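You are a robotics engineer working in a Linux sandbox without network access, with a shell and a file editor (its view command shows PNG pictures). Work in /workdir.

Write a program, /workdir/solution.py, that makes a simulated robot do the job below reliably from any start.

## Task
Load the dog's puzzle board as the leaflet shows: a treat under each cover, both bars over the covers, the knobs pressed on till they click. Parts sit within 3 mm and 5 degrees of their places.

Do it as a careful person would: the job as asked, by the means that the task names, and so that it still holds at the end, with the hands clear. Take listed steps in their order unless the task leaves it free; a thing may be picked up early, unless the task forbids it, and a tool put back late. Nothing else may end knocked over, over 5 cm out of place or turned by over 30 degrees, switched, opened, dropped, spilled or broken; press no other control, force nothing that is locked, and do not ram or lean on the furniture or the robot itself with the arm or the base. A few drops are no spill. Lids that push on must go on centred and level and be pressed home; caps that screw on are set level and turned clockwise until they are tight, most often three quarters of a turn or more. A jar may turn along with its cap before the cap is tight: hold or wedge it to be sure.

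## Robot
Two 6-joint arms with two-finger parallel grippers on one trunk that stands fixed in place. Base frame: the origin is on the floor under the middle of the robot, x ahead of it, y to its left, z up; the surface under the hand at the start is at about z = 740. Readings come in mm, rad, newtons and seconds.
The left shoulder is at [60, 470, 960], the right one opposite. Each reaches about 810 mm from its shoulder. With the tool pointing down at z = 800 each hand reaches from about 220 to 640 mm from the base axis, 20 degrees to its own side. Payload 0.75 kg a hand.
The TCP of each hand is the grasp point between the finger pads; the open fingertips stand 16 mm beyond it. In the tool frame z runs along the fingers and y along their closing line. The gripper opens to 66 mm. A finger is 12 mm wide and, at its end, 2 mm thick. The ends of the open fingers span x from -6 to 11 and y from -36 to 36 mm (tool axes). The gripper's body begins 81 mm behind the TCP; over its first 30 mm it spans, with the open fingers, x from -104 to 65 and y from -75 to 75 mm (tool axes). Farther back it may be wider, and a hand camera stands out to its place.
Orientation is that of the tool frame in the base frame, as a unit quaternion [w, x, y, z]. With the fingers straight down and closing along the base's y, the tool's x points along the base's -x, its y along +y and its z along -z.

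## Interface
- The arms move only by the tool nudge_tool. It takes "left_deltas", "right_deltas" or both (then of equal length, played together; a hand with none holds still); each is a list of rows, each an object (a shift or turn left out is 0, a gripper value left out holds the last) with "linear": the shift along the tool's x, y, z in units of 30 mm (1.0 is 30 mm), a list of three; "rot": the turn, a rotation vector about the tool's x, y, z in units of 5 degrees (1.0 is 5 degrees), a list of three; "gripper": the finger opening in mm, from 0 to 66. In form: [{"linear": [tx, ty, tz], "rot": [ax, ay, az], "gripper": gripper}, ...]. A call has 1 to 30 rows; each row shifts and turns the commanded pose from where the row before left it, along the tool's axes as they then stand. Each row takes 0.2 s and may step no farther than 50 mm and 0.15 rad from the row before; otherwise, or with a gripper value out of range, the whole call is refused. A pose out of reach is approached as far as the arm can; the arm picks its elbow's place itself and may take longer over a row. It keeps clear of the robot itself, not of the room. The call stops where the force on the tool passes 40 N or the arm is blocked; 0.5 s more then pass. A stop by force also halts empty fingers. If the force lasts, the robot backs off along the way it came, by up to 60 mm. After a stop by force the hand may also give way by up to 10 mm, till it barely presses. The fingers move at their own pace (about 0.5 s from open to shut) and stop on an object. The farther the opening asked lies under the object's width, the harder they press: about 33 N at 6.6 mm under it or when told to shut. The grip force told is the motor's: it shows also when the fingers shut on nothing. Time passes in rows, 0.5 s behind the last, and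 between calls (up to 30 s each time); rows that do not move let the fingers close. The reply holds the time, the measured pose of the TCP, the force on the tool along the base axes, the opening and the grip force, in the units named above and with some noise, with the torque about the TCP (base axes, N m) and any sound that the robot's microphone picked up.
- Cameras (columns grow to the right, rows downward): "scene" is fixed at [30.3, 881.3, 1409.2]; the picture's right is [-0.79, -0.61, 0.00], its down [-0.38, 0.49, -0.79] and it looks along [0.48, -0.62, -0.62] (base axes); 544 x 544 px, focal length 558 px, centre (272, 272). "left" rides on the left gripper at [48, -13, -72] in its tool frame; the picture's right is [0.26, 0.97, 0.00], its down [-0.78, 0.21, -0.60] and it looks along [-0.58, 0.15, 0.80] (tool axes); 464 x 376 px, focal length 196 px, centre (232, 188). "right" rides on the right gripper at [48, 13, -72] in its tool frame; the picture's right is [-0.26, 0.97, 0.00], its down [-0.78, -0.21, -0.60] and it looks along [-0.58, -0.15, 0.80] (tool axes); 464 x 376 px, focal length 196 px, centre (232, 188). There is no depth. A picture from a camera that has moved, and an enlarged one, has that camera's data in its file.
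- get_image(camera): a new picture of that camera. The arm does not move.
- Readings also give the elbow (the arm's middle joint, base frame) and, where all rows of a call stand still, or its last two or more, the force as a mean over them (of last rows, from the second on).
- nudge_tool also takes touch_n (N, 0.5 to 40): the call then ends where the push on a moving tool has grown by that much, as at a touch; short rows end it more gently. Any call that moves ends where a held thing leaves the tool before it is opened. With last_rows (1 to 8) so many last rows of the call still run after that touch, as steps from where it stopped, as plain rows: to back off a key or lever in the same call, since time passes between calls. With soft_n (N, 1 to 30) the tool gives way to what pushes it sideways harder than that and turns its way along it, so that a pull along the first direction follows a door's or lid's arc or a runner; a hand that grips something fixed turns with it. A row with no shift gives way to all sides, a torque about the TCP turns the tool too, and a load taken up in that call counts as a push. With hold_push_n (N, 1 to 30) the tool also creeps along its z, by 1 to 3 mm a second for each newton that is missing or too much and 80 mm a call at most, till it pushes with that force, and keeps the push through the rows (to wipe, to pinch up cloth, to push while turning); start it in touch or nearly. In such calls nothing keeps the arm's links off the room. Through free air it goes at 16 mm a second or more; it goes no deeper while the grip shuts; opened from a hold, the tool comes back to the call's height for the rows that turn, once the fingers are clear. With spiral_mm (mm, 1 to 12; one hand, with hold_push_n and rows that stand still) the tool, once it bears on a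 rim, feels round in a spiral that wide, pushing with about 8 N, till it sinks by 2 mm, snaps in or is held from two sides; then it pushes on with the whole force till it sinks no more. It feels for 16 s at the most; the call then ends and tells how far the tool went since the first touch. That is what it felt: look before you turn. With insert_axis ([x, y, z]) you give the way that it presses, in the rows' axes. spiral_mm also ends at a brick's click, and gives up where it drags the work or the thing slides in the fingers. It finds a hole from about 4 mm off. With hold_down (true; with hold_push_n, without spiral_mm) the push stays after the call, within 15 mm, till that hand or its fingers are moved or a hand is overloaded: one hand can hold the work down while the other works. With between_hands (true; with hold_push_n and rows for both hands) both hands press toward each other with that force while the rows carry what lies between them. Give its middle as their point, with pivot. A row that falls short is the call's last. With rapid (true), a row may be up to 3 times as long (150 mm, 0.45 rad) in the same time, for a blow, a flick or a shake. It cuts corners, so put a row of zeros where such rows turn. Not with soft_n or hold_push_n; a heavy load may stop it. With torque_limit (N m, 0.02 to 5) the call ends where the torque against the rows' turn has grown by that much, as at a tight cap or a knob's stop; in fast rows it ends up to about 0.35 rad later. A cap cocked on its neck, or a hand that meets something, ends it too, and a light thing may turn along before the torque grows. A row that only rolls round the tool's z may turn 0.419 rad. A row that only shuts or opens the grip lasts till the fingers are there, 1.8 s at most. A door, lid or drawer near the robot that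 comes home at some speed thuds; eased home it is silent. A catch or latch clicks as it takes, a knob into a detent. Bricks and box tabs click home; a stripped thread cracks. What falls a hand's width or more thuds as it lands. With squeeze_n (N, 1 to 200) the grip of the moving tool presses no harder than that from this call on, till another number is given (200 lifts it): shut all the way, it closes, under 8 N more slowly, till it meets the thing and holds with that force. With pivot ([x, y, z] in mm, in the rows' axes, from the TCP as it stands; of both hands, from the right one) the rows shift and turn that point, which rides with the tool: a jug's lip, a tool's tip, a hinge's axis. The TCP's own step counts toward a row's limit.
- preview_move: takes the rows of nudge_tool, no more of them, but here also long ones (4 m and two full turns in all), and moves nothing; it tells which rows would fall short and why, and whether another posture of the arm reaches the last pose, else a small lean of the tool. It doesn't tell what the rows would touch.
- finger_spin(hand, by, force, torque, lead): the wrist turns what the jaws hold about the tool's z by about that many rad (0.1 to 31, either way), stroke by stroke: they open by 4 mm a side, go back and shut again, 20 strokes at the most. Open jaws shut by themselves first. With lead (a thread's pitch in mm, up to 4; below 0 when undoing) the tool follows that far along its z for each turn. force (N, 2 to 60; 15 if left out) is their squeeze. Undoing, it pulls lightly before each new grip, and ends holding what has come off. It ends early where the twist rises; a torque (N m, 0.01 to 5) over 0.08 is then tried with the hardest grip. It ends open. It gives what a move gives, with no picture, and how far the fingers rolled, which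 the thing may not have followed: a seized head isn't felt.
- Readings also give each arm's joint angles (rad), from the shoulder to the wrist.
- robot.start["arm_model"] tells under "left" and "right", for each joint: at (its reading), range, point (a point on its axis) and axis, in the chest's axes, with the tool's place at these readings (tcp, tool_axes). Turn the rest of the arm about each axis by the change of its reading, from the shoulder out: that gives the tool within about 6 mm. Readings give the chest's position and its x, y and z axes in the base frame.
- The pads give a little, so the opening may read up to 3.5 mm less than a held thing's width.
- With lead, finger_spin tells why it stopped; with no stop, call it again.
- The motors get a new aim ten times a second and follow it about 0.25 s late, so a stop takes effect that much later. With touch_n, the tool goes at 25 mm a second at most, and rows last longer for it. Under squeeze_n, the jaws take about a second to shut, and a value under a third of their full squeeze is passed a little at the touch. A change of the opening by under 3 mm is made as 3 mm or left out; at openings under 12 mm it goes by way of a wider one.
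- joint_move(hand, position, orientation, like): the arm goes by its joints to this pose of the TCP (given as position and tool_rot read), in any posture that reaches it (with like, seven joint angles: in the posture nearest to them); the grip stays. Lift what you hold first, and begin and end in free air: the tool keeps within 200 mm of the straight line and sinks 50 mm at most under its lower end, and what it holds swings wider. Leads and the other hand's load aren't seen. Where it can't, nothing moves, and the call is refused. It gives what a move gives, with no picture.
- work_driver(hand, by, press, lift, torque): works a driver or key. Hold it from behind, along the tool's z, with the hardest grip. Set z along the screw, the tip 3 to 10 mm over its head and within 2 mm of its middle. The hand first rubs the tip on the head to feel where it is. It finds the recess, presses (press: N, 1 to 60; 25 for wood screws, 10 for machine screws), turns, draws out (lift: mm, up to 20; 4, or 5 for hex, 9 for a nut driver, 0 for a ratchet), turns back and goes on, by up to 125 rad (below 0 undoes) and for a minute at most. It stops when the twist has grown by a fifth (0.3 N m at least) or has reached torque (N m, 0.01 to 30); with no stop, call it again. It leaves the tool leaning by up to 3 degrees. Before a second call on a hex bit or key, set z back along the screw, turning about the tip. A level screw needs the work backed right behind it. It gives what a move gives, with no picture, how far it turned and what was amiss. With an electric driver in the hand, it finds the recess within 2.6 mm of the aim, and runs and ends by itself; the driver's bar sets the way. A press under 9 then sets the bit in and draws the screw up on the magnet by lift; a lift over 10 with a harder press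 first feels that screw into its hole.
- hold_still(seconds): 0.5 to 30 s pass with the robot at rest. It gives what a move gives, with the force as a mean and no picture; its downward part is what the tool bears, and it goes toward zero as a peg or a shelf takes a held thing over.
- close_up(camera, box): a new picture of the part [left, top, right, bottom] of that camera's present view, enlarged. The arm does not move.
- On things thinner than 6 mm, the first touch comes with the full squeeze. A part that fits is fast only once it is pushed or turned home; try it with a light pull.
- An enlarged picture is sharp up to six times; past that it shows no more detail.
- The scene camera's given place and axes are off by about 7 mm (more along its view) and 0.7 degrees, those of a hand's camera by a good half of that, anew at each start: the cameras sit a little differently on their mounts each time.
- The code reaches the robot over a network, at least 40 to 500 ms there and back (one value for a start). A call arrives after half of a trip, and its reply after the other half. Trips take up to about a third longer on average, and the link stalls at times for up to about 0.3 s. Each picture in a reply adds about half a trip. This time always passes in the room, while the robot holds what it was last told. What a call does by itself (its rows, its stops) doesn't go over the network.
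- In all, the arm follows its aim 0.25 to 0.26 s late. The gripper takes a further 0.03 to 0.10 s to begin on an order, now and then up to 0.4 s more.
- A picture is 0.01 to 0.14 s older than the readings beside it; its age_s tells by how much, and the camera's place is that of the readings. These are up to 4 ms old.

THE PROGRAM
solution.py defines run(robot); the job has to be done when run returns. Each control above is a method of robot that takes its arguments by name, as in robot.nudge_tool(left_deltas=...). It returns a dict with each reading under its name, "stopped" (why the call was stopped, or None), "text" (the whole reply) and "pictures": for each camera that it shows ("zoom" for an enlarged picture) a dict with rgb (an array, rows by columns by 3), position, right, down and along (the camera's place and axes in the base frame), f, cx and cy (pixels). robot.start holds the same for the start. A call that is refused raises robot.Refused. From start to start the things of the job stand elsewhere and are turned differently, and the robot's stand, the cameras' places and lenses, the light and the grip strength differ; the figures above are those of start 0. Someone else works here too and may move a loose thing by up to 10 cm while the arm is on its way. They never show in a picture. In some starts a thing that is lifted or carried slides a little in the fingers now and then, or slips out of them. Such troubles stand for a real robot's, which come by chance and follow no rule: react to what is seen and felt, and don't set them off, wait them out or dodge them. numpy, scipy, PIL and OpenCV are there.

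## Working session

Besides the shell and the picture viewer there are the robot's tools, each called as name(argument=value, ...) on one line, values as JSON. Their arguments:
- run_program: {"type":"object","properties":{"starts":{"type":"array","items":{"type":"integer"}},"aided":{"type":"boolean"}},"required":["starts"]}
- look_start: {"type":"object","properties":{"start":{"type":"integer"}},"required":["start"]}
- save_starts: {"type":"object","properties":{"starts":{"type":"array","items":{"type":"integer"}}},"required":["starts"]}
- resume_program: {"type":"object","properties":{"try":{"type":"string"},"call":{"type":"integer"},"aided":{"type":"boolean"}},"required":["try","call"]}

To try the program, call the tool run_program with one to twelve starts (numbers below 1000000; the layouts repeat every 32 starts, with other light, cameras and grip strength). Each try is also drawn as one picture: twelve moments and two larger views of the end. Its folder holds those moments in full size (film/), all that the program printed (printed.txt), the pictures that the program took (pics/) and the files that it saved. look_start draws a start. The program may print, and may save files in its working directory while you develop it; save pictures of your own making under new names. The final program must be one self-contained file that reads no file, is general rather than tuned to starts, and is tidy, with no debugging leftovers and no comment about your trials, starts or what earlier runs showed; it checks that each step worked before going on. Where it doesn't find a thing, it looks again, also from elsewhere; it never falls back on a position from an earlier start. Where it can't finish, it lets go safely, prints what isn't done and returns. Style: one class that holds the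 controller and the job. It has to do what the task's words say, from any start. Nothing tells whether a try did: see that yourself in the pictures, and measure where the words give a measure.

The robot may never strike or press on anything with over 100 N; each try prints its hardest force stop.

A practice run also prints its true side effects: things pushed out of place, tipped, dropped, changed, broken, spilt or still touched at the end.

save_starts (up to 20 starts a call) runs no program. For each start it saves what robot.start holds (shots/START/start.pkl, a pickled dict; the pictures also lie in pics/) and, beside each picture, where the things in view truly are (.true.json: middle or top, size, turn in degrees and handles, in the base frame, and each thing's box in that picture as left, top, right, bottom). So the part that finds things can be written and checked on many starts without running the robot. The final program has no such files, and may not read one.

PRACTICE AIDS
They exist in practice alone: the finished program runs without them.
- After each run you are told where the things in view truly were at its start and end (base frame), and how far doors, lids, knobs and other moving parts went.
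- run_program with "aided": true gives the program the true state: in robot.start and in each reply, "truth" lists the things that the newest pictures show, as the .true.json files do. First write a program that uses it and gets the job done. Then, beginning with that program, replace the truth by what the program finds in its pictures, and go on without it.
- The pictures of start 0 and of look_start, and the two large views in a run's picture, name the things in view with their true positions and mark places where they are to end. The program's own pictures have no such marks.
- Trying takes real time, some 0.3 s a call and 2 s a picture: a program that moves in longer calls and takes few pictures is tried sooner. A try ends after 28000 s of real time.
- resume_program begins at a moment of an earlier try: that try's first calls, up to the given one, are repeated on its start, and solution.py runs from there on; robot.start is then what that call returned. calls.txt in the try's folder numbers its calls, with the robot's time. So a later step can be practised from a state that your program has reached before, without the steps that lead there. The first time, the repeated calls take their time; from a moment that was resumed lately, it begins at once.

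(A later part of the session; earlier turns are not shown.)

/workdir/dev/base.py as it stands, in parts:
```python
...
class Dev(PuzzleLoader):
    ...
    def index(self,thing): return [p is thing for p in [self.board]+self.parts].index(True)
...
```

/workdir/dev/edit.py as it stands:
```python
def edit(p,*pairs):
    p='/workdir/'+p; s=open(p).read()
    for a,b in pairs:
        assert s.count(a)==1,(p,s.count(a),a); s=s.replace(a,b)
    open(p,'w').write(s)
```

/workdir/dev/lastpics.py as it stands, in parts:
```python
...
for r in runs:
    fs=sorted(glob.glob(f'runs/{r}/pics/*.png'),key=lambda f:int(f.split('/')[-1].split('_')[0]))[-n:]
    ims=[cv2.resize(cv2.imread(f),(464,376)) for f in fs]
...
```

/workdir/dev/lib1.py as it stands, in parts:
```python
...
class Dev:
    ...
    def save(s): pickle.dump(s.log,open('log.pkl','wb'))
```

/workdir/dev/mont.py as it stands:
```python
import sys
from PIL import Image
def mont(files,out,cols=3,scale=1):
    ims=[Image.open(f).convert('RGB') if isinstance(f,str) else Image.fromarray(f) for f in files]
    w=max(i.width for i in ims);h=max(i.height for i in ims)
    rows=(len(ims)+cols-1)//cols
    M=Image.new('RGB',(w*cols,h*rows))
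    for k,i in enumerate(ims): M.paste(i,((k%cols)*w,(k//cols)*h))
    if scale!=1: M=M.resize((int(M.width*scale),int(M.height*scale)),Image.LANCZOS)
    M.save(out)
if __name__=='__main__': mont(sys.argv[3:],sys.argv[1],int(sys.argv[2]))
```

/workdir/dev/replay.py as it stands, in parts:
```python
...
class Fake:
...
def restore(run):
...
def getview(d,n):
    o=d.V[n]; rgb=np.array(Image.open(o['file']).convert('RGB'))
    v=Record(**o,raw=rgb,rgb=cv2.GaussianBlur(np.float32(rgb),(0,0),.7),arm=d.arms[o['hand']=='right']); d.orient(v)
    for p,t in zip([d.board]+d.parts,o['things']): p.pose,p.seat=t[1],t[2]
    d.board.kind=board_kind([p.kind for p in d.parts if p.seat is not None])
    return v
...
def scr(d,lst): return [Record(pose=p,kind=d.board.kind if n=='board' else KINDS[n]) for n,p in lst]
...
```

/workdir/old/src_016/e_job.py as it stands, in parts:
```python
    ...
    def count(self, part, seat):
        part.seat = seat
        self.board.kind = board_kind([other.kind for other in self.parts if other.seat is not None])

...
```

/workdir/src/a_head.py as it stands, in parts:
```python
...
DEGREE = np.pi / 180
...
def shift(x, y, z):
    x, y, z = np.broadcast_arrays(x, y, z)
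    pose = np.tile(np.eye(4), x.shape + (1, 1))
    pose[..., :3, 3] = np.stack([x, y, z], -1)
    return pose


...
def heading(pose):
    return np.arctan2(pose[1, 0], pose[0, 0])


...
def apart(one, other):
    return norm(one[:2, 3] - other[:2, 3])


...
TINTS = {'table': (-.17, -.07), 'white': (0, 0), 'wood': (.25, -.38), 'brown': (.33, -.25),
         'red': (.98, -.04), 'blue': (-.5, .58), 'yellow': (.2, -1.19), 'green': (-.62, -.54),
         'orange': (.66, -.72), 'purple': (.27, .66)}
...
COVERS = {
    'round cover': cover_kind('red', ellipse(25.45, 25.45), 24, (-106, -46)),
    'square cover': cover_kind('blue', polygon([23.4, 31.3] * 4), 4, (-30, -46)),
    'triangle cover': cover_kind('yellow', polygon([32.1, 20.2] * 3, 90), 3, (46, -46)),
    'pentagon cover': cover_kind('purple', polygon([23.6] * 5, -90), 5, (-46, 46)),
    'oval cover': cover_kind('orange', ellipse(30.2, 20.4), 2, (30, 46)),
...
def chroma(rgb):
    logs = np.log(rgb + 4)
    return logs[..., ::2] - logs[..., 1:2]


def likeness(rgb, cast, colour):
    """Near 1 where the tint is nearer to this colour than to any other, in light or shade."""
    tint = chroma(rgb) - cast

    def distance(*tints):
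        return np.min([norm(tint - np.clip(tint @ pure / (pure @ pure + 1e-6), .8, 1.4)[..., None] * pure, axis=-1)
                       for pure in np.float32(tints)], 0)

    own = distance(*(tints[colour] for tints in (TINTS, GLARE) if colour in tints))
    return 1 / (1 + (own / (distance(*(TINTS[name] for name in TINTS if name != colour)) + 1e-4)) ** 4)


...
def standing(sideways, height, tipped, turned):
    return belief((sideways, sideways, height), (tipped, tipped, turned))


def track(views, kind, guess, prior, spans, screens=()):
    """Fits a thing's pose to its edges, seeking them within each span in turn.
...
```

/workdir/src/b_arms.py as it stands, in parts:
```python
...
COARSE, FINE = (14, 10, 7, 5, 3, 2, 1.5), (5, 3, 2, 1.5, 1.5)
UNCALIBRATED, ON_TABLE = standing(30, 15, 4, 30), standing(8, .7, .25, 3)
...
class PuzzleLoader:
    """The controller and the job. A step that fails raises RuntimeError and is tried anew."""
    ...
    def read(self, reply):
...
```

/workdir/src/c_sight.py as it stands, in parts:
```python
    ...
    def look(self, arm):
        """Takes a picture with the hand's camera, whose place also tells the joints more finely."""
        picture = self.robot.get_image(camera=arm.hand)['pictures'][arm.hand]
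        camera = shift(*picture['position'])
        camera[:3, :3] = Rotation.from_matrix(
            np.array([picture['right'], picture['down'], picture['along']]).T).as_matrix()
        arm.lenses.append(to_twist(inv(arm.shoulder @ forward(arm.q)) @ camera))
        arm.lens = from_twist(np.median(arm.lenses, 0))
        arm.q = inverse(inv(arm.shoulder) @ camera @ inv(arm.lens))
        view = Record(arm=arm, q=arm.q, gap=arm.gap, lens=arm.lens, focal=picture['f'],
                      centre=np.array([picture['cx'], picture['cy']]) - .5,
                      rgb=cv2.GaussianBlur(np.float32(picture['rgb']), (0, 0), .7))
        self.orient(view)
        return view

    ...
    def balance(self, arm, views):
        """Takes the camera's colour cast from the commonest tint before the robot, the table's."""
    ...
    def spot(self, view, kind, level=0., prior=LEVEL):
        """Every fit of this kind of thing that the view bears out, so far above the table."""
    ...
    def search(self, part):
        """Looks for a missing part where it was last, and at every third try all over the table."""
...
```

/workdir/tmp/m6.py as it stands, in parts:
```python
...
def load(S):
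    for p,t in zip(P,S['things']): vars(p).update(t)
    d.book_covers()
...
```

View /workdir/tmp/a.png

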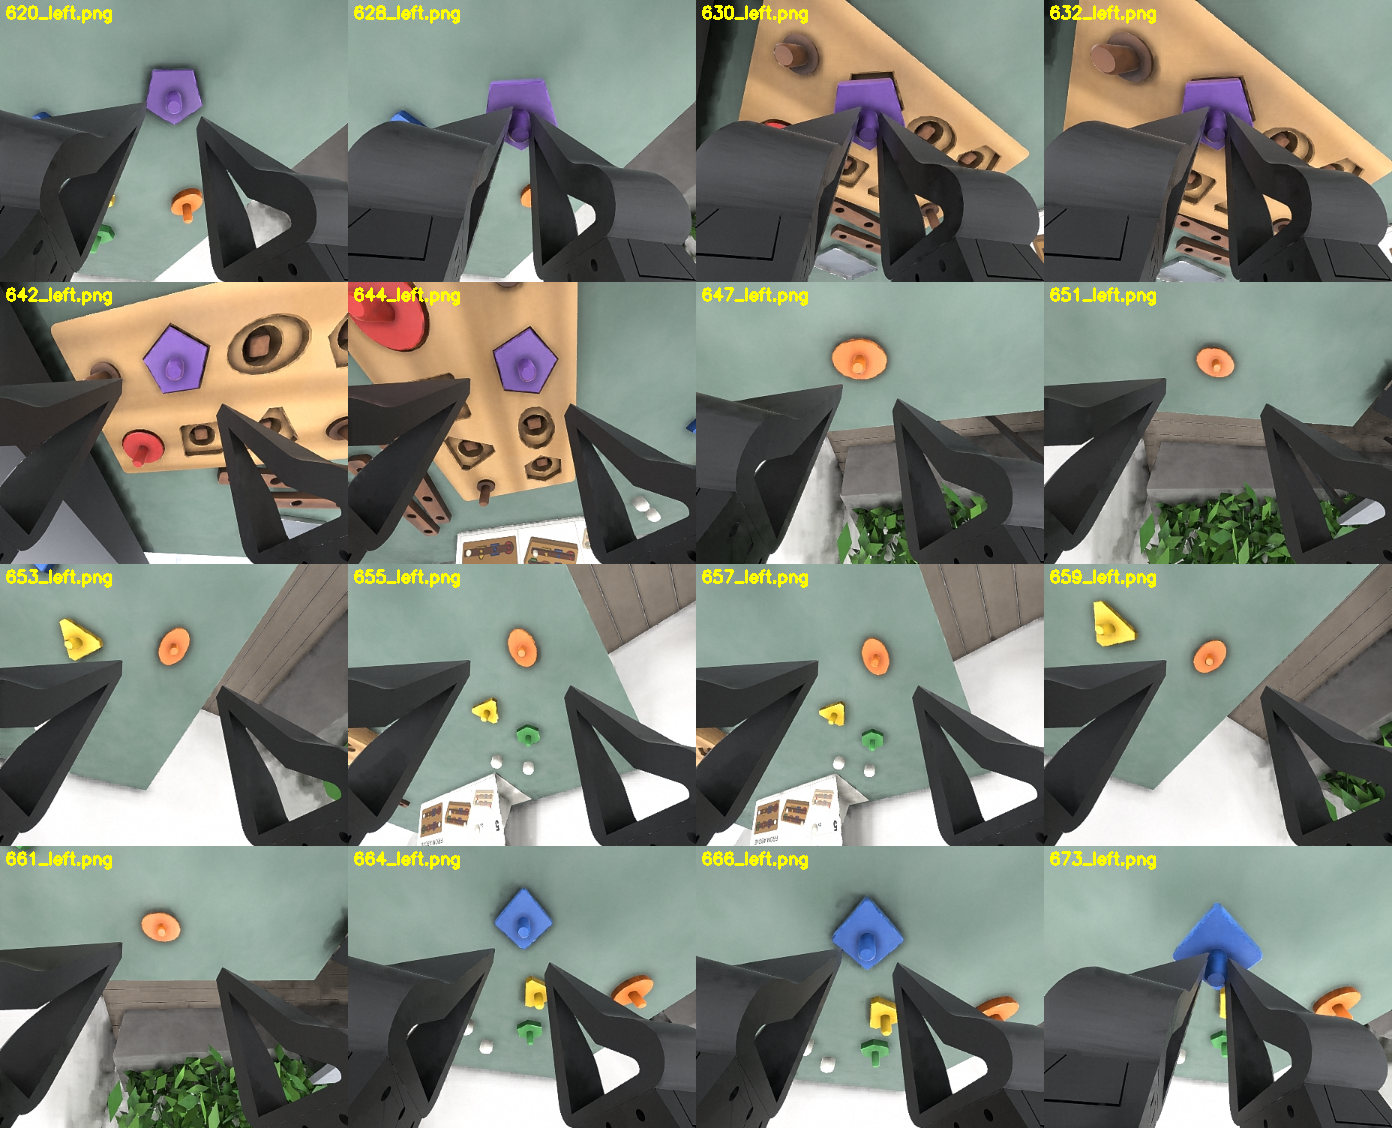

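```bash
cd /workdir && cat dev/replay.py; cat > tmp/n1.py <<'EOF'
import pickle,glob,numpy as np,sys
np.set_printoptions(precision=0,suppress=True,linewidth=200)
for r in sorted(glob.glob('runs/03[1-8]_*')+glob.glob('runs/04[5-6]_*')):
    try: L=pickle.load(open(r+'/log.pkl','rb'))
    except Exception as e: continue
    M=[(n,pickle.loads(S)) for n,S in L['marks']]
    if len(M)<20: continue
    B=np.array([[a['bias'] for a in S['arms']] for n,S in M])*1000
    k=abs(B).max(0)
    print(r[5:],'max|bias| mrad L',k[0],'R',k[1], 'short',open(r+'/log.txt').read().count('fell short'))
EOF
python3 tmp/n1.py; grep -B12 -A6 "fell short" runs/046_start60/log.txt | cut -c1-220
```

```text
import sys,pickle,glob,json; sys.path.insert(0,'dev'); sys.path.insert(0,'.')
from mont import mont
from PIL import Image
exec(compile(''.join(open(f).read() for f in sorted(glob.glob('src/*.py'))),'core','exec'))
np.set_printoptions(precision=2,suppress=True,linewidth=200)
class Fake:
    Refused=ValueError
    def __init__(s): s.start=pickle.load(open('shots/0/start.pkl','rb'))
def rundir(run): return glob.glob(f'runs/{run}*')[0] if not run.startswith('runs') else run
def restore(run):
    run=f'runs/{run}'; L=pickle.load(open(f'{run}/log.pkl','rb')); d=PuzzleLoader(Fake()); S=L['state']; d.run=run
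    P=[d.board]+d.parts
    for p,t in zip(P,S['things']): vars(p).update(t)
    for a,o in zip(d.arms,S['arms']): vars(a).update(o); a.held=None
    d.table=S['table']; d.bare=np.unpackbits(S['bare'])[:d.bare.size].reshape(d.bare.shape).copy()
    d.V={o['n']:o for o in L['views']}
    files=sorted((f for f in glob.glob(f'{run}/pics/*.png') if '/000_' not in f),key=lambda f:int(f.split('/')[-1].split('_')[0]))
    for o,f in zip(L['views'][::-1],files[::-1]): o['file']=f
    return d,L
def getview(d,n):
    o=d.V[n]; rgb=np.array(Image.open(o['file']).convert('RGB'))
    v=Record(**o,raw=rgb,rgb=cv2.GaussianBlur(np.float32(rgb),(0,0),.7),arm=d.arms[o['hand']=='right']); d.orient(v)
    for p,t in zip([d.board]+d.parts,o['things']): p.pose,p.seat=t[1],t[2]
    d.board.kind=board_kind([p.kind for p in d.parts if p.seat is not None])
    return v
KINDS={'treat':TREAT,'bar':BAR,'knob':KNOB,**COVERS}
def scr(d,lst): return [Record(pose=p,kind=d.board.kind if n=='board' else KINDS[n]) for n,p in lst]
def overlay(v,kind=None,pose=None,screens=(),scale=1,im=None):
    if im is None:
        im=v.raw.copy(); im[cv2.morphologyEx(v.open,cv2.MORPH_GRADIENT,np.ones((2,2)))>0]=(255,255,0)
        im=cv2.resize(im,None,fx=scale,fy=scale,interpolation=cv2.INTER_CUBIC)
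    if kind is not None:
        E=edges(v,kind,pose,1.5,screens)
        for e,u in zip(E,(pixels(v,carry(pose,E[:,:3]))+.5)*scale-.5):
            cv2.circle(im,(int(u[0]*16),int(u[1]*16)),14,(0,255,255) if e[8] and abs(e[6])<.5+.8*e[7] else (255,0,255),-1,cv2.LINE_AA,4)
    return im
def fitpic(d,n,scale=2,crop=None):
    v=getview(d,n); im=overlay(v,scale=scale); P=[d.board]+d.parts
    for k,g,p,sp,sc in v.fits: im=overlay(v,P[k].kind,p,scr(d,sc),scale,im)
    if crop:
        k,g,p,sp,sc=next((f for f in v.fits if f[0]),v.fits[0]); c=np.int32(pixels(v,carry(p,[0,0,8]))*scale); h=crop*scale//2
        c=np.clip(c,h,np.array(im.shape[1::-1])-h); im=im[c[1]-h:c[1]+h,c[0]-h:c[0]+h].copy()
    cv2.putText(im,str(n),(4,16),0,.55,(255,255,255),2); return im
031_start35 max|bias| mrad L [ 4.  6.  9.  3. 17.  4.] R [ 4. 14. 23.  5. 16.  5.] short 0
031_start37 max|bias| mrad L [ 2. 12. 19.  4. 11.  4.] R [10. 31. 55.  3. 31.  5.] short 0
031_start39 max|bias| mrad L [ 2.  8. 12.  2.  5.  4.] R [ 3. 10. 11. 12. 11.  6.] short 0
031_start41 max|bias| mrad L [2. 9. 6. 3. 8. 5.] R [ 3. 15. 26. 10.  8.  5.] short 0
031_start42 max|bias| mrad L [4. 8. 8. 5. 6. 4.] R [ 2.  8.  8.  4. 10.  6.] short 0
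032_start16 max|bias| mrad L [3. 3. 9. 6. 4. 7.] R [ 9. 20. 30.  8. 14.  7.] short 0
032_start17 max|bias| mrad L [ 3.  7. 16.  5. 13.  5.] R [ 3.  5. 11.  3.  5.  3.] short 1
032_start18 max|bias| mrad L [ 4. 10. 23.  6. 22.  8.] R [ 2. 12. 27.  6. 21.  5.] short 0
032_start19 max|bias| mrad L [3. 6. 9. 5. 6. 7.] R [2. 6. 9. 3. 6. 4.] short 0
032_start20 max|bias| mrad L [4. 7. 9. 7. 7. 6.] R [ 4.  9. 19.  8. 15.  5.] short 1
032_start21 max|bias| mrad L [ 2.  7. 20.  3.  8.  5.] R [3. 4. 6. 5. 6. 3.] short 0
033_start5 max|bias| mrad L [3. 7. 4. 5. 9. 4.] R [ 6. 19. 28.  7. 10.  6.] short 0
038_start43 max|bias| mrad L [ 3.  6. 19.  3. 13.  4.] R [ 3.  8. 16.  4.  9.  3.] short 0
038_start44 max|bias| mrad L [2. 7. 6. 3. 7. 4.] R [ 9.  9. 22.  6.  9.  6.] short 0
038_start45 max|bias| mrad L [ 3.  8. 18.  4. 10.  5.] R [4. 4. 9. 4. 9. 7.] short 0
038_start46 max|bias| mrad L [2. 4. 6. 3. 4. 3.] R [ 3. 18. 34. 12. 21. 13.] short 0
038_start47 max|bias| mrad L [ 2.  7. 10.  4.  7.  3.] R [ 8.  9.  6. 14. 11. 13.] short 0
038_start52 max|bias| mrad L [ 3.  6. 15.  9.  9.  6.] R [ 2.  8. 26.  6. 15.  4.] short 0
045_start28 max|bias| mrad L [ 3.  5. 12.  4.  6.  5.] R [ 7. 12. 12.  7. 10.  6.] short 0
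045_start29 max|bias| mrad L [ 3.  7. 14.  3.  7.  5.] R [ 8. 17. 25. 11. 16. 14.] short 0
046_start60 max|bias| mrad L [2. 6. 7. 3. 5. 4.] R [ 4. 20. 22.  7. 14.  6.] short 1
046_start61 max|bias| mrad L [ 3.  9. 16.  4. 10.  5.] R [ 5. 11. 24.  5. 15.  9.] short 0
046_start76 max|bias| mrad L [ 6. 14. 12. 15. 10. 17.] R [ 1.  6. 10.  4.  5.  4.] short 0
046_start77 max|bias| mrad L [ 5.  7. 17.  4. 13.  4.] R [ 4. 10. 37.  5. 31. 14.] short 0
      [548] trim [-0.1  0.4 -2.8  0.3  0.0  0.2] -> [ 1.1  0.0  2.2  0.2 -0.2 -0.2] F [ 2.0  2.0 -0.0]
      [549] trim [ 1.1  0.0  0.0  0.2 -0.2 -0.2] -> [ 0.5  0.3  0.0  0.3 -0.1 -0.2] F [-2.0 -4.0 -1.0]
      [550] trim [ 0.5  0.3 -9.3  0.3 -0.1 -0.2] -> [-1.6 -0.5 -3.7  0.2  0.3  0.1] F [-5.0 -8.0  1.0]
      [551] trim [ 0.0  0.0 -7.4  0.0 -0.0 -0.0] -> [-0.0 -0.4 -1.8 -0.0  0.1 -0.2] F [1.0 2.0 0.0]
      [552] trim [ 0.0  0.0 -8.3  0.0 -0.0 -0.0] -> [ 1.0  0.9  2.4  0.6 -0.3  0.2] F [-3.0 -6.0 -0.0]
      [553] trim [ 0.0  0.0 -5.9  0.0 -0.0  0.0] -> [-0.9 -0.7 -4.3 -0.2  0.1 -0.1] F [-1.0 -2.0  3.0]
      [554] trim [ 0.0  0.0 -4.3 -0.0 -0.0 -0.0] -> [-0.1 -0.7  0.5  0.2 -0.1 -0.1] F [ -5.0 -10.0   3.0]
   letgo bar [-1.1 -1.8 -0.5  0.7  0.3  0.2]
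      [556] grip 46 -> 46.4 0.1 moved [ 0.1  1.4 -1.2]
      [557] glide right to [389.0  25.8 868.0] miss [-1.3 -3.3 -3.0] q [ 1.0  1.2  0.2 -0.1  1.7  1.3]
   [558] TEXT  | right hand out of reach, approached as far as the arm can: row 1 (row 1: the arm is stretched; short by 4.0 mm and 0.0 rad)
      [558] glide right to [362.0  11.6 956.6] miss [-28.5 -17.9  84.0] q [ 1.0  1.2  0.2 -0.1  1.7  1.3]
[559] SETBACK the right arm fell short
      [560] glide right to [362.9  15.1 956.9] miss [ 0.1  2.2 -5.8] q [1.0 0.8 0.7 0.0 1.6 0.9]
      [561] grip 66 -> 66.0 0.0 moved [ 0.1 -0.0  0.3]
   [562] refit board True score 0.89 share 0.81 n1 moved [ 0.3 -0.2 -0.3  0.1 -0.0  0.1] z -0.3
      [563] glide right to [374.2  -7.0 955.8] miss [ 1.5  1.9 -3.4] q [ 1.0  0.7  0.9  0.0  1.5 -0.8]
   [564] refit board True score 0.94 share 0.78 n1 moved [-0.3 -0.2 -0.5  0.0 -0.0 -0.1] z -0.5
   [564] refit bar True score 0.86 share 1.75 n2 moved [ 0.7  1.3  0.0 -1.8  0.9  0.0] z 43.5
```

```bash
cd /workdir && cat > tmp/n2.py <<'EOF'
import cv2,numpy as np
exec(open('src/a_head.py').read().split('class PuzzleLoader')[0])
np.set_printoptions(precision=2,suppress=True)
for f,spots in (('647',[(215,95),(195,105),(235,105),(215,120),(215,108)]),('651',[(225,98),(215,105),(240,108)]),('655',[(228,98),(232,120),(222,110)]),('666',[(420,180),(430,178)])):
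    im=cv2.GaussianBlur(np.float32(cv2.imread(f'runs/047_start99/pics/{f}_left.png')[...,::-1]),(0,0),.7)
    t=np.median(im[20:70,150:300].reshape(-1,3),0); cast=chroma(t)-TINTS['table']
    print(f,'table',t,'cast',cast)
    for x,y in spots: print('   ',im[y,x],chroma(im[y,x])-cast,likeness(im[y,x],cast,'orange').round(2))
EOF
python3 tmp/n2.py
```

```text
647 table [153.15 174.64 163.94] cast [0.04 0.01]
    [233.8  128.89  77.54] [ 0.54 -0.5 ] 0.96
    [254.84 168.75 103.95] [ 0.36 -0.48] 0.0
    [254.89 170.29 109.29] [ 0.35 -0.44] 0.02
    [252.92 182.35 118.15] [ 0.28 -0.43] 0.0
    [247.7  173.82 102.65] [ 0.31 -0.52] 0.0
651 table [149.63 170.46 160.17] cast [0.04 0.01]
    [245.19 147.72  97.93] [ 0.45 -0.41] 0.54
    [254.74 166.56 115.48] [ 0.37 -0.37] 0.44
    [249.98 154.45 105.82] [ 0.43 -0.38] 0.39
655 table [147.57 170.28 159.68] cast [0.03 0.01]
    [254.55 173.77 106.53] [ 0.34 -0.48] 0.0
    [254.66 193.67 128.72] [ 0.24 -0.41] 0.0
    [254.23 155.21  95.09] [ 0.45 -0.48] 0.5
666 table [127.5  149.94 139.77] cast [0.01 0.  ]
    [155.03 177.17 165.54] [-0.14 -0.07] 0.0
    [157.48 178.88 167.81] [-0.14 -0.06] 0.0
```

```bash
cd /workdir && cat > tmp/n3.py <<'EOF'
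import pickle,glob,numpy as np,sys
np.set_printoptions(precision=0,suppress=True,linewidth=200)
for r,side in (('031_start37',1),('046_start77',1),('038_start46',1),('032_start18',0)):
    r='runs/'+r
    L=pickle.load(open(r+'/log.pkl','rb')); M=[(n,pickle.loads(S)) for n,S in L['marks']]
    J=[int(l.split()[0]) for l in open(r+'/calls.txt') if 'joint_move' in l]
    print(r,'anchors',J); last=None; out=[]
    for n,S in M:
        b=S['arms'][side]['bias']*1000
        if last is None or abs(b-last).max()>4: out.append(f'{n}:{b[[1,2,4]].round().astype(int).tolist()}'); last=b
    print('  ',' '.join(out))
EOF
python3 tmp/n3.py; grep -h "TEXT" runs/031_start37/log.txt | cut -c1-200 | head -20
```

```text
runs/031_start37 anchors [1, 2, 634, 671, 691]
   0:[0, 0, 0] 81:[1, -4, -1] 111:[4, -8, 3] 132:[4, -14, 6] 137:[10, -16, 10] 161:[4, -11, 6] 206:[5, -18, 10] 335:[3, -22, 13] 543:[11, -32, 17] 572:[19, -42, 20] 594:[24, -47, 24] 599:[31, -55, 31] 642:[24, -47, 26]
runs/046_start77 anchors [1, 2, 578, 683, 700, 731, 750]
   0:[0, 0, 0] 61:[3, -4, -2] 90:[-1, 1, -5] 137:[6, -1, -3] 186:[4, 2, -4] 214:[7, -5, 2] 219:[7, -1, -1] 267:[2, 8, -8] 311:[5, 10, -13] 328:[0, 16, -17] 350:[5, 9, -12] 616:[1, 16, -16] 621:[-4, 23, -23] 653:[-7, 28, -26] 658:[-10, 35, -30] 756:[-10, 30, -24]
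runs/038_start46 anchors [1, 2, 376, 434, 467, 588, 607, 636, 655]
   0:[0, 0, 0] 130:[-2, 7, -3] 154:[-2, 1, 2] 203:[-1, -2, 3] 229:[-1, -2, 4] 282:[-4, 3, 3] 287:[-2, -2, 3] 475:[3, -7, 8] 501:[3, -13, 10] 506:[10, -20, 15] 541:[7, -20, 15] 564:[17, -30, 19] 661:[11, -27, 16]
runs/032_start18 anchors [1, 2, 552, 616, 634, 692]
   0:[0, 0, 0] 63:[-1, -5, 4] 92:[3, -9, 9] 106:[4, -13, 14] 380:[8, -18, 18] 423:[2, -17, 19] 439:[5, -21, 22] 464:[1, -18, 19] 469:[2, -23, 20] 512:[-3, -18, 19] 606:[-7, -12, 17] 635:[-5, -7, 10] 640:[-4, -5, 6] 668:[-1, 1, 1]
   [325] TEXT  | right hand out of reach, approached as far as the arm can: row 2 (row 2: joint 2 at its end (1 is at the shoulder); short by 4.0 mm and 0.0 rad)
   [633] TEXT stopped in row 12 (left hand): it sank and bears again, or is held from two sides | the left tool went since the first touch: [-0.3, 0.6, -2.0] | heard: snap
   [670] TEXT stopped in row 12 (left hand): it sank and bears again, or is held from two sides | the left tool went since the first touch: [-0.4, 0.5, -8.3]
   [690] TEXT  | heard: snap
```

```bash
cd /workdir && grep -n joint_move runs/047_start98/calls.txt | cut -d: -f2; echo; grep -n joint_move runs/047_start96/calls.txt | cut -d: -f2; python3 - <<'EOF'
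import re,glob,numpy as np,collections
S=collections.defaultdict(list)
for f in glob.glob('runs/03[1-8]_*/log.txt')+glob.glob('runs/04[56]_*/log.txt'):
    for l in open(f):
        m=re.search(r'refit (.*) (True|False) score ([\d.]+).* z (-?[\d.]+)',l)
        if m and float(m[4])<10 and m[1]!='board': S[m[1]].append(float(m[3]))
for k,v in S.items(): print(k,len(v),np.percentile(v,[0,2,5,10,25,50]).round(2))
EOF
```

```text
1 0.9 s joint_move
2 1.8 s joint_move
88 242.7 s joint_move
409 822.5 s joint_move
473 935.0 s joint_move
736 1483.3 s joint_move
755 1517.4 s joint_move
782 1572.8 s joint_move

1 0.8 s joint_move
2 1.7 s joint_move
518 973.8 s joint_move
576 1082.5 s joint_move
721 1366.6 s joint_move
739 1395.6 s joint_move
766 1457.1 s joint_move
785 1494.7 s joint_move
treat 470 [0.   0.81 0.84 0.87 0.91 1.  ]
pentagon cover 52 [0.   0.8  0.83 0.89 0.93 0.97]
round cover 62 [0.81 0.85 0.87 0.91 0.94 0.98]
hexagon cover 50 [0.84 0.85 0.88 0.95 0.98 0.99]
oval cover 55 [0.49 0.65 0.68 0.74 0.88 0.93]
triangle cover 46 [0.77 0.85 0.88 0.9  0.94 0.98]
square cover 50 [0.   0.   0.93 0.98 0.99 1.  ]
bar 107 [0.   0.87 0.92 0.94 0.96 0.97]
knob 110 [0.   0.9  0.98 0.99 1.   1.  ]
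```

```bash
cd /workdir && sed -n 60,104p runs/047_start98/calls.txt | paste - - - - - ; cat > dev/sheet.py <<'EOF'
import sys,glob,cv2,numpy as np
# sheet.py cols width RUN:call,call,...  (calls that are get_image, or ranges a-b)
cols,w=int(sys.argv[1]),int(sys.argv[2]); ims=[]
for spec in sys.argv[3:]:
    r,calls=spec.split(':')
    G=[int(l.split()[0]) for l in open(f'runs/{r}/calls.txt') if 'get_image' in l]
    fs=sorted((f for f in glob.glob(f'runs/{r}/pics/*.png') if '/000_' not in f),key=lambda f:int(f.split('/')[-1].split('_')[0]))
    F=dict(zip(G[::-1],fs[::-1]))
    for c in calls.split(','):
        a,b=(c.split('-')*2)[:2]
        for n in G:
            if int(a)<=int(n)<=int(b):
                im=cv2.resize(cv2.imread(F[n]),(w,w*376//464),interpolation=cv2.INTER_AREA); cv2.putText(im,f'{r[9:]}:{n} {F[n].split("_")[-1][0]}',(4,16),0,.5,(0,255,255),2); ims.append(im)
ims+=[0*ims[0]]*(-len(ims)%cols)
cv2.imwrite('tmp/a.png',np.vstack([np.hstack(ims[k:k+cols]) for k in range(0,len(ims),cols)]))
EOF
python3 dev/sheet.py 4 348 047_start98:64-104
```

```text
60 152.2 s nudge_tool	61 152.5 s get_image	62 189.4 s nudge_tool	63 192.2 s nudge_tool	64 198.2 s nudge_tool
65 199.5 s nudge_tool	66 199.8 s get_image	67 201.8 s nudge_tool	68 202.0 s get_image	69 203.7 s nudge_tool
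70 205.3 s nudge_tool	71 206.7 s nudge_tool	72 208.1 s nudge_tool	73 214.7 s nudge_tool	74 215.8 s nudge_tool
75 218.6 s nudge_tool	76 221.7 s nudge_tool	77 223.5 s nudge_tool	78 223.8 s get_image	79 227.5 s nudge_tool
80 228.8 s nudge_tool	81 229.1 s get_image	82 231.1 s nudge_tool	83 231.4 s get_image	84 233.2 s nudge_tool
85 234.8 s nudge_tool	86 236.4 s nudge_tool	87 241.8 s nudge_tool	88 242.7 s joint_move	89 246.5 s nudge_tool
90 247.9 s nudge_tool	91 248.2 s get_image	92 256.1 s nudge_tool	93 257.4 s nudge_tool	94 263.8 s nudge_tool
95 265.1 s nudge_tool	96 265.4 s get_image	97 267.4 s nudge_tool	98 267.7 s get_image	99 269.1 s nudge_tool
100 270.6 s nudge_tool	101 272.2 s nudge_tool	102 273.8 s nudge_tool	103 279.2 s nudge_tool	104 280.1 s nudge_tool
```

View /workdir/tmp/a.png

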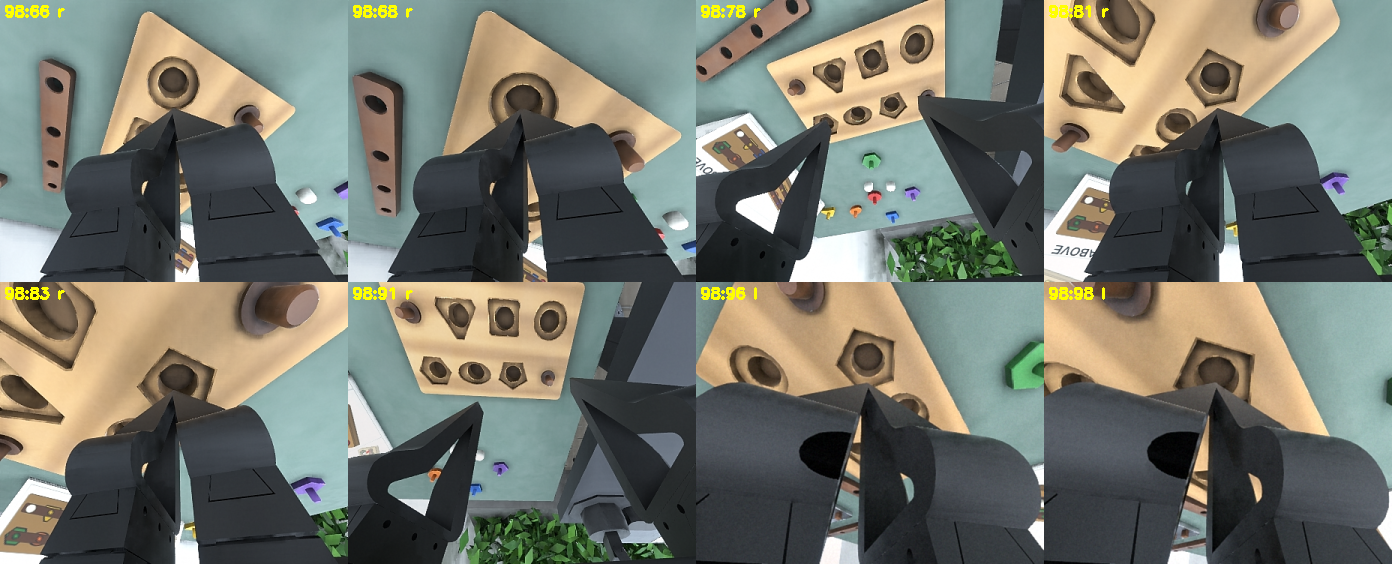

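```bash
cd /workdir && python3 - <<'EOF'
exec(open('dev/edit.py').read())
edit('src/a_head.py',("""    tint = chroma(rgb) - cast

    def distance""","""    tint = chroma(rgb) - cast
    if colour == 'orange':  # where its red passes the camera's range, it pales to the tint of wood
        tint = tint + ((rgb[..., :1] - 232) / 18).clip(0, 1) * np.float32([.25, -.15])

    def distance"""))
EOF
cat > tmp/n4.py <<'EOF'
exec(open('dev/replay.py').read())
cv2.setNumThreads(1)
new=likeness
G={}; exec(open('old/src_046/a_head.py').read().split('class PuzzleLoader')[0],G); old=G['likeness']
oval=COVERS['oval cover']; R=[]
for run in sorted(glob.glob('runs/03[1-8]_*')+glob.glob('runs/04[56]_*')):
    try: d,L=restore(run[5:])
    except Exception: continue
    k=[p.name for p in [d.board]+d.parts].index('oval cover'); row=[]
    for n,o in d.V.items():
        for f in o['fits']:
            if f[0]==k:
                v=getview(d,n); s=[]; z=f[2][2,3]-d.table; seated=v.gap>60 and 25<z<35
                for likeness in (old,new):
                    t=track([v],oval.seated if seated else oval,f[2],standing(10,1.3,1,10),FINE,scr(d,f[4])); s.append(t)
                tag='S' if seated else 'T' if z<10 else 'H'
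                R.append((tag,s[0].score,s[1].score))
                if abs(s[0].score-s[1].score)>.05: row.append(f'{n}{tag} {s[0].score:.2f}>{s[1].score:.2f} d{apart(s[0].pose,s[1].pose):.1f}')
    if row: print(run[5:],'|'.join(row))
for tag in 'THS':
    A=np.array([r[1:] for r in R if r[0]==tag]); print(tag,len(A),np.percentile(A,[0,5,10,25,50],axis=0).T)
EOF
timeout 550 python3 tmp/n4.py
```

```text
032_start20 668H 0.91>0.99 d0.1
046_start76 386T 0.93>0.99 d0.1
T 55 [[0.82 0.87 0.89 0.93 0.96]
 [0.8  0.86 0.89 0.93 0.96]]
H 73 [[0.58 0.8  0.83 0.88 0.93]
 [0.58 0.8  0.82 0.89 0.94]]
S 24 [[0.96 0.97 0.98 0.99 1.  ]
 [0.96 0.97 0.99 0.99 1.  ]]
```

```bash
cd /workdir && grep -E "refit oval cover (True|False) score 0\.[0-7]" runs/03[1-8]_*/log.txt runs/04[56]_*/log.txt | cut -c1-170; cat > dev/raw.py <<'EOF'
exec(open('dev/replay.py').read())
def rawviews(run):
    G=[int(l.split()[0]) for l in open(f'runs/{run}/calls.txt') if 'get_image' in l]
    fs=sorted((f for f in glob.glob(f'runs/{run}/pics/*.png') if '/000_' not in f),key=lambda f:int(f.split('/')[-1].split('_')[0]))
    return dict(zip(G[::-1],fs[::-1]))
def rawview(f,cast=(0,0)):
    j=json.load(open(f[:-4]+'.json')); rgb=np.array(Image.open(f).convert('RGB'))
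    pose=shift(*j['position']); pose[:3,:3]=Rotation.from_matrix(np.array([j['right'],j['down'],j['along']]).T).as_matrix()
    return Record(raw=rgb,rgb=cv2.GaussianBlur(np.float32(rgb),(0,0),.7),pose=pose,focal=j['f'],centre=np.array([j['cx'],j['cy']])-.5,
        open=np.pad(np.ones((370,458),np.uint8),3),arm=Record(cast=np.float32(cast)))
EOF
cat > tmp/n5.py <<'EOF'
exec(open('dev/raw.py').read())
new=likeness
G={}; exec(open('old/src_046/a_head.py').read().split('class PuzzleLoader')[0],G); old=G['likeness']
d=PuzzleLoader(Fake()); oval=COVERS['oval cover']
for run,lo,hi in (('047_start99',495,612),('047_start97',300,520)):
  F=rawviews(run)
  for n in sorted(F):
    if lo<=n<=hi and 'left' in F[n]:
        v=rawview(F[n]); d.balance(v.arm,[v]); out=[]
        for likeness in (old,new):
            fs=d.spot(v,oval,0,UNCALIBRATED); out.append([(f.pose[:2,3].round().astype(int).tolist(),round(f.score,2)) for f in fs])
        if out[0] or out[1]: print(run[4:],n,out)
EOF
timeout 500 python3 tmp/n5.py
```

```text
runs/031_start35/log.txt:   [449] refit oval cover True score 0.70 share 0.68 n2 moved [ 0.0  0.0  0.2 -0.1 -0.2  0.4] z -1.7
runs/031_start37/log.txt:   [491] refit oval cover True score 0.75 share 0.84 n2 moved [  2.8   3.3  -1.6   0.1   0.5 -21.9] z -2.5
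runs/032_start19/log.txt:   [428] refit oval cover False score 0.65 share 0.76 n2 moved [ 0.2 -0.8 -0.4 -0.1  0.3 -1.3] z -1.6
runs/032_start19/log.txt:   [446] refit oval cover True score 0.74 share 0.80 n2 moved [-0.2  0.2 -0.5  0.1 -0.4 -0.8] z -1.2
runs/032_start20/log.txt:   [425] refit oval cover False score 0.65 share 0.73 n2 moved [ 1.5 -0.0 -0.8  0.1  0.0  1.4] z -2.7
runs/032_start20/log.txt:   [642] refit oval cover True score 0.72 share 0.81 n2 moved [ 0.4  0.4 -0.9 -0.1  0.1  1.4] z -3.2
runs/032_start20/log.txt:   [644] refit oval cover False score 0.49 share 0.53 n2 moved [-0.5 -0.5 -0.5 -0.0 -0.0  5.2] z -3.7
runs/032_start20/log.txt:   [662] refit oval cover True score 0.76 share 0.79 n2 moved [ 0.3 -0.4  0.2  0.1 -0.1  1.9] z -3.1
runs/032_start21/log.txt:   [365] refit oval cover True score 0.78 share 0.87 n2 moved [-0.0  0.2  0.4  0.2  0.1  0.7] z -1.1
start99 503 [[], [([489, 565], np.float64(1.0))]]
start99 506 [[], [([487, 569], np.float64(1.0))]]
start99 508 [[([490, 568], np.float64(0.89))], [([491, 568], np.float64(1.0))]]
start99 510 [[], [([494, 572], np.float64(1.0))]]
start99 512 [[], [([496, 571], np.float64(1.0))]]
start99 514 [[([494, 568], np.float64(0.99))], [([493, 568], np.float64(1.0))]]
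start99 516 [[([490, 569], np.float64(1.0))], [([489, 570], np.float64(1.0))]]
start99 550 [[], [([488, 565], np.float64(1.0))]]
start99 553 [[], [([488, 569], np.float64(1.0))]]
start99 555 [[], [([492, 568], np.float64(1.0))]]
start99 557 [[], [([494, 572], np.float64(0.91))]]
start99 559 [[([493, 571], np.float64(0.86))], [([493, 571], np.float64(1.0))]]
start99 561 [[([489, 567], np.float64(0.75))], [([491, 567], np.float64(1.0))]]
start99 563 [[], [([488, 568], np.float64(1.0))]]
start99 566 [[], [([503, 547], np.float64(0.85))]]
start99 568 [[], [([501, 544], np.float64(0.94))]]
start99 595 [[], [([491, 564], np.float64(0.94))]]
start99 598 [[([494, 572], np.float64(0.84))], [([494, 571], np.float64(1.0))]]
start99 600 [[], [([492, 567], np.float64(1.0))]]
start99 602 [[], [([487, 569], np.float64(1.0))]]
start99 604 [[], [([488, 567], np.float64(1.0))]]
start99 606 [[], [([493, 566], np.float64(1.0))]]
start99 608 [[], [([494, 569], np.float64(1.0))]]
start99 611 [[], [([515, 559], np.float64(0.89))]]
start97 316 [[], [([508, 490], np.float64(1.0))]]
start97 319 [[], [([507, 485], np.float64(1.0))]]
start97 321 [[], [([505, 485], np.float64(1.0))]]
start97 323 [[([504, 485], np.float64(1.0))], [([504, 486], np.float64(0.98))]]
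start97 326 [[([505, 490], np.float64(0.71))], [([506, 489], np.float64(0.98))]]
start97 329 [[([506, 487], np.float64(0.7))], [([508, 484], np.float64(1.0))]]
start97 331 [[], [([506, 486], np.float64(1.0))]]
start97 333 [[([504, 485], np.float64(0.81))], [([503, 486], np.float64(0.93))]]
start97 367 [[([505, 490], np.float64(0.97))], [([506, 490], np.float64(0.99))]]
start97 369 [[([504, 491], np.float64(0.81))], [([505, 491], np.float64(0.94))]]
start97 393 [[], [([404, 38], np.float64(0.9))]]
start97 395 [[([408, 40], np.float64(0.93))], [([408, 40], np.float64(0.87))]]
start97 430 [[([410, 41], np.float64(0.81))], [([410, 41], np.float64(0.83))]]
start97 466 [[([408, 39], np.float64(0.95))], [([408, 39], np.float64(0.95))]]
numpy/_core/fromnumeric.py:3860: RuntimeWarning: Mean of empty slice.
  return _methods._mean(a, axis=axis, dtype=dtype,
numpy/_core/_methods.py:136: RuntimeWarning: invalid value encountered in divide
  ret = um.true_divide(
```

```bash
cd /workdir && cat > tmp/n6.py <<'EOF'
exec(open('dev/replay.py').read())
import collections
cv2.setNumThreads(1)
R=collections.defaultdict(list); TB=[]
for run in sorted(glob.glob('runs/038_*')+glob.glob('runs/046_*')+glob.glob('runs/032_*')):
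    try: d,L=restore(run[5:])
    except Exception: continue
    P=[d.board]+d.parts; cnt=collections.Counter()
    for n,o in d.V.items():
        for f in o['fits']:
            name=P[f[0]].name; z=f[2][2,3]-d.table
            if z>10 or cnt[name]>=(2 if name not in('board','treat') else 3) or (name=='board' and n%7): continue
            cnt[name]+=1; v=getview(d,n); kind=P[f[0]].kind
            tab=likeness(v.rgb,v.arm.cast,'table')>.9
            if tab.sum()<3000: continue
            g=np.percentile(v.rgb[tab][:,1],70); TB.append(g); s=[]
            for gain in (1,100/g,175/g,195/g):
                v.rgb=cv2.GaussianBlur(np.float32(v.raw*gain).clip(0,255),(0,0),.7)
                s.append(track([v],kind,f[2]@shift(1.5,-1.5,0),standing(10,1.3,1,10),FINE,scr(d,f[4])).score)
            if s[0]>.6: R[name].append(s)
print('table G',np.percentile(TB,[0,5,50,95,100]))
for k,A in R.items(): print(k,len(A),'min',np.min(A,0),'p15',np.percentile(A,15,axis=0),'med',np.median(A,0))
EOF
timeout 550 python3 tmp/n6.py
```

```text
table G [ 85.45 103.94 131.1  156.34 165.88]
board 48 min [0.83 0.82 0.83 0.8 ] p15 [0.86 0.85 0.86 0.87] med [0.9  0.9  0.91 0.92]
treat 48 min [0.62 0.57 0.67 0.69] p15 [0.9  0.86 0.92 0.92] med [1. 1. 1. 1.]
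square cover 30 min [0.9 0.9 0.9 0.9] p15 [0.99 0.99 0.99 0.99] med [1. 1. 1. 1.]
hexagon cover 32 min [0.84 0.81 0.84 0.83] p15 [0.97 0.97 0.97 0.95] med [1.   0.99 0.99 0.99]
triangle cover 32 min [0.75 0.72 0.79 0.84] p15 [0.92 0.92 0.93 0.91] med [0.97 0.97 0.99 0.97]
oval cover 32 min [0.85 0.87 0.85 0.87] p15 [0.91 0.9  0.92 0.91] med [0.96 0.95 0.96 0.96]
pentagon cover 32 min [0.8  0.79 0.81 0.81] p15 [0.91 0.91 0.92 0.91] med [0.97 0.97 0.98 0.98]
round cover 32 min [0.93 0.93 0.92 0.93] p15 [0.96 0.96 0.96 0.96] med [0.99 0.98 0.98 0.99]
bar 32 min [0.93 0.93 0.93 0.93] p15 [0.95 0.95 0.95 0.95] med [0.98 0.98 0.98 0.98]
knob 32 min [0.98 0.98 0.98 0.98] p15 [1. 1. 1. 1.] med [1. 1. 1. 1.]
```

```bash
cd /workdir && cat > tmp/n7.py <<'EOF'
import re
for run in ('047_start96','047_start97','047_start98'):
    C=[l.split()[-1][0] for l in open(f'runs/{run}/calls.txt')]; s=''.join(C)
    print(run,[m.start()+1 for m in re.finditer('(?=gnngngng)',s)])
EOF
python3 tmp/n7.py
```

```text
047_start96 [15, 44, 658]
047_start97 [15, 44, 316, 326, 435]
047_start98 [15, 44, 377]
```

```bash
cd /workdir && python3 dev/sheet.py 5 278 047_start97:435-447 047_start98:377-389 047_start96:658-670 047_start96:510-530
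```

```text
(no output)
```

View /workdir/tmp/a.png

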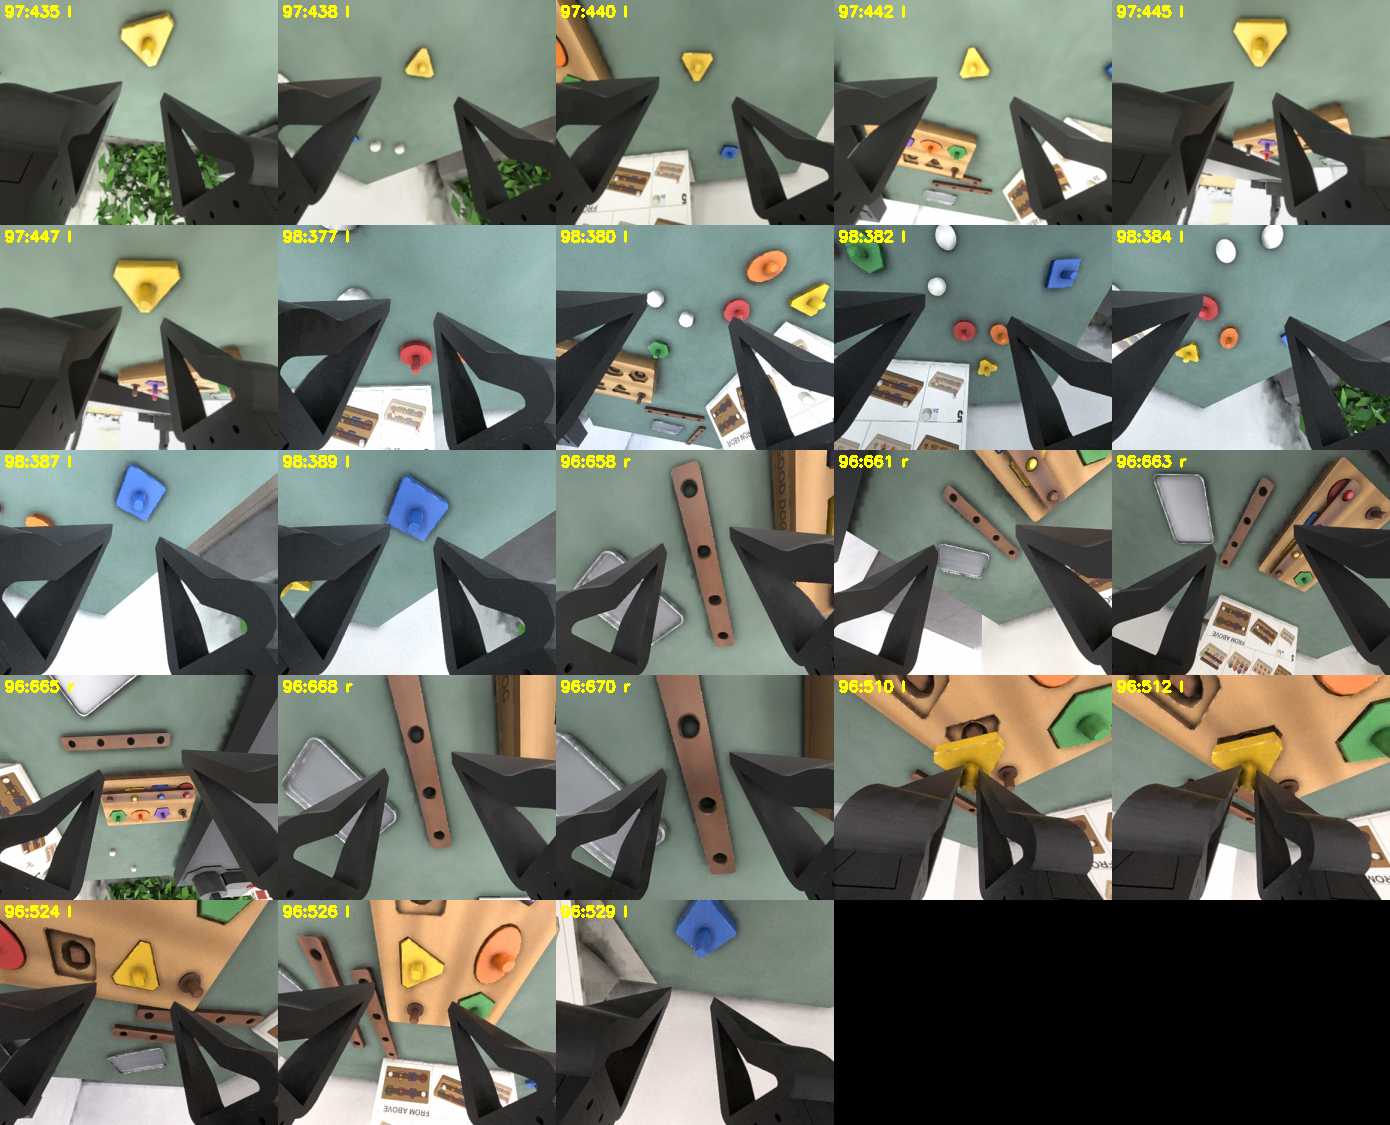

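```bash
cd /workdir && cat > tmp/n8.py <<'EOF'
exec(open('dev/raw.py').read())
d=PuzzleLoader(Fake()); F=rawviews('047_start97'); ims=[]
for n in (435,438,445):
    v=rawview(F[n]); t=np.median(v.rgb[20:70,60:160].reshape(-1,3),0); v.arm.cast=np.float32(chroma(t)-TINTS['table'])
    m=(v.rgb[...,0]>150)&(v.rgb[...,2]<.68*v.rgb[...,1]); m[170:]=0
    T=chroma(v.rgb[m])-v.arm.cast; print(n,v.arm.cast,np.percentile(v.rgb[m],[20,50,80],axis=0).round(),np.percentile(T,[10,50,90],axis=0))
    a=likeness(v.rgb,v.arm.cast,'yellow'); ims.append(np.vstack([v.raw[:170,150:330],np.uint8(np.dstack([a]*3)*255)[:170,150:330]]))
    print([(f.pose[:3,3].round(),round(f.score,2),round(heading(f.pose)/DEGREE)) for f in d.spot(v,COVERS['triangle cover'],0,UNCALIBRATED)])
Image.fromarray(cv2.resize(np.hstack(ims),None,fx=2,fy=2)).save('tmp/a.png')
EOF
python3 tmp/n8.py
```

```text
435 [ 0.04 -0.05] [[230. 196.  90.]
 [254. 238. 130.]
 [255. 249. 146.]] [[-0.03 -0.87]
 [ 0.01 -0.53]
 [ 0.15 -0.43]]
[]
438 [ 0.05 -0.05] [[219. 187.  85.]
 [242. 211. 101.]
 [249. 225. 116.]] [[ 0.03 -0.81]
 [ 0.07 -0.66]
 [ 0.14 -0.54]]
[(array([469., 268., 734.]), np.float64(0.99), 20)]
445 [ 0.04 -0.04] [[216. 181.  74.]
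 [253. 225. 106.]
 [255. 238. 124.]] [[-0.   -0.99]
 [ 0.07 -0.69]
 [ 0.16 -0.51]]
[(array([477., 265., 742.]), np.float64(0.93), 20)]
```

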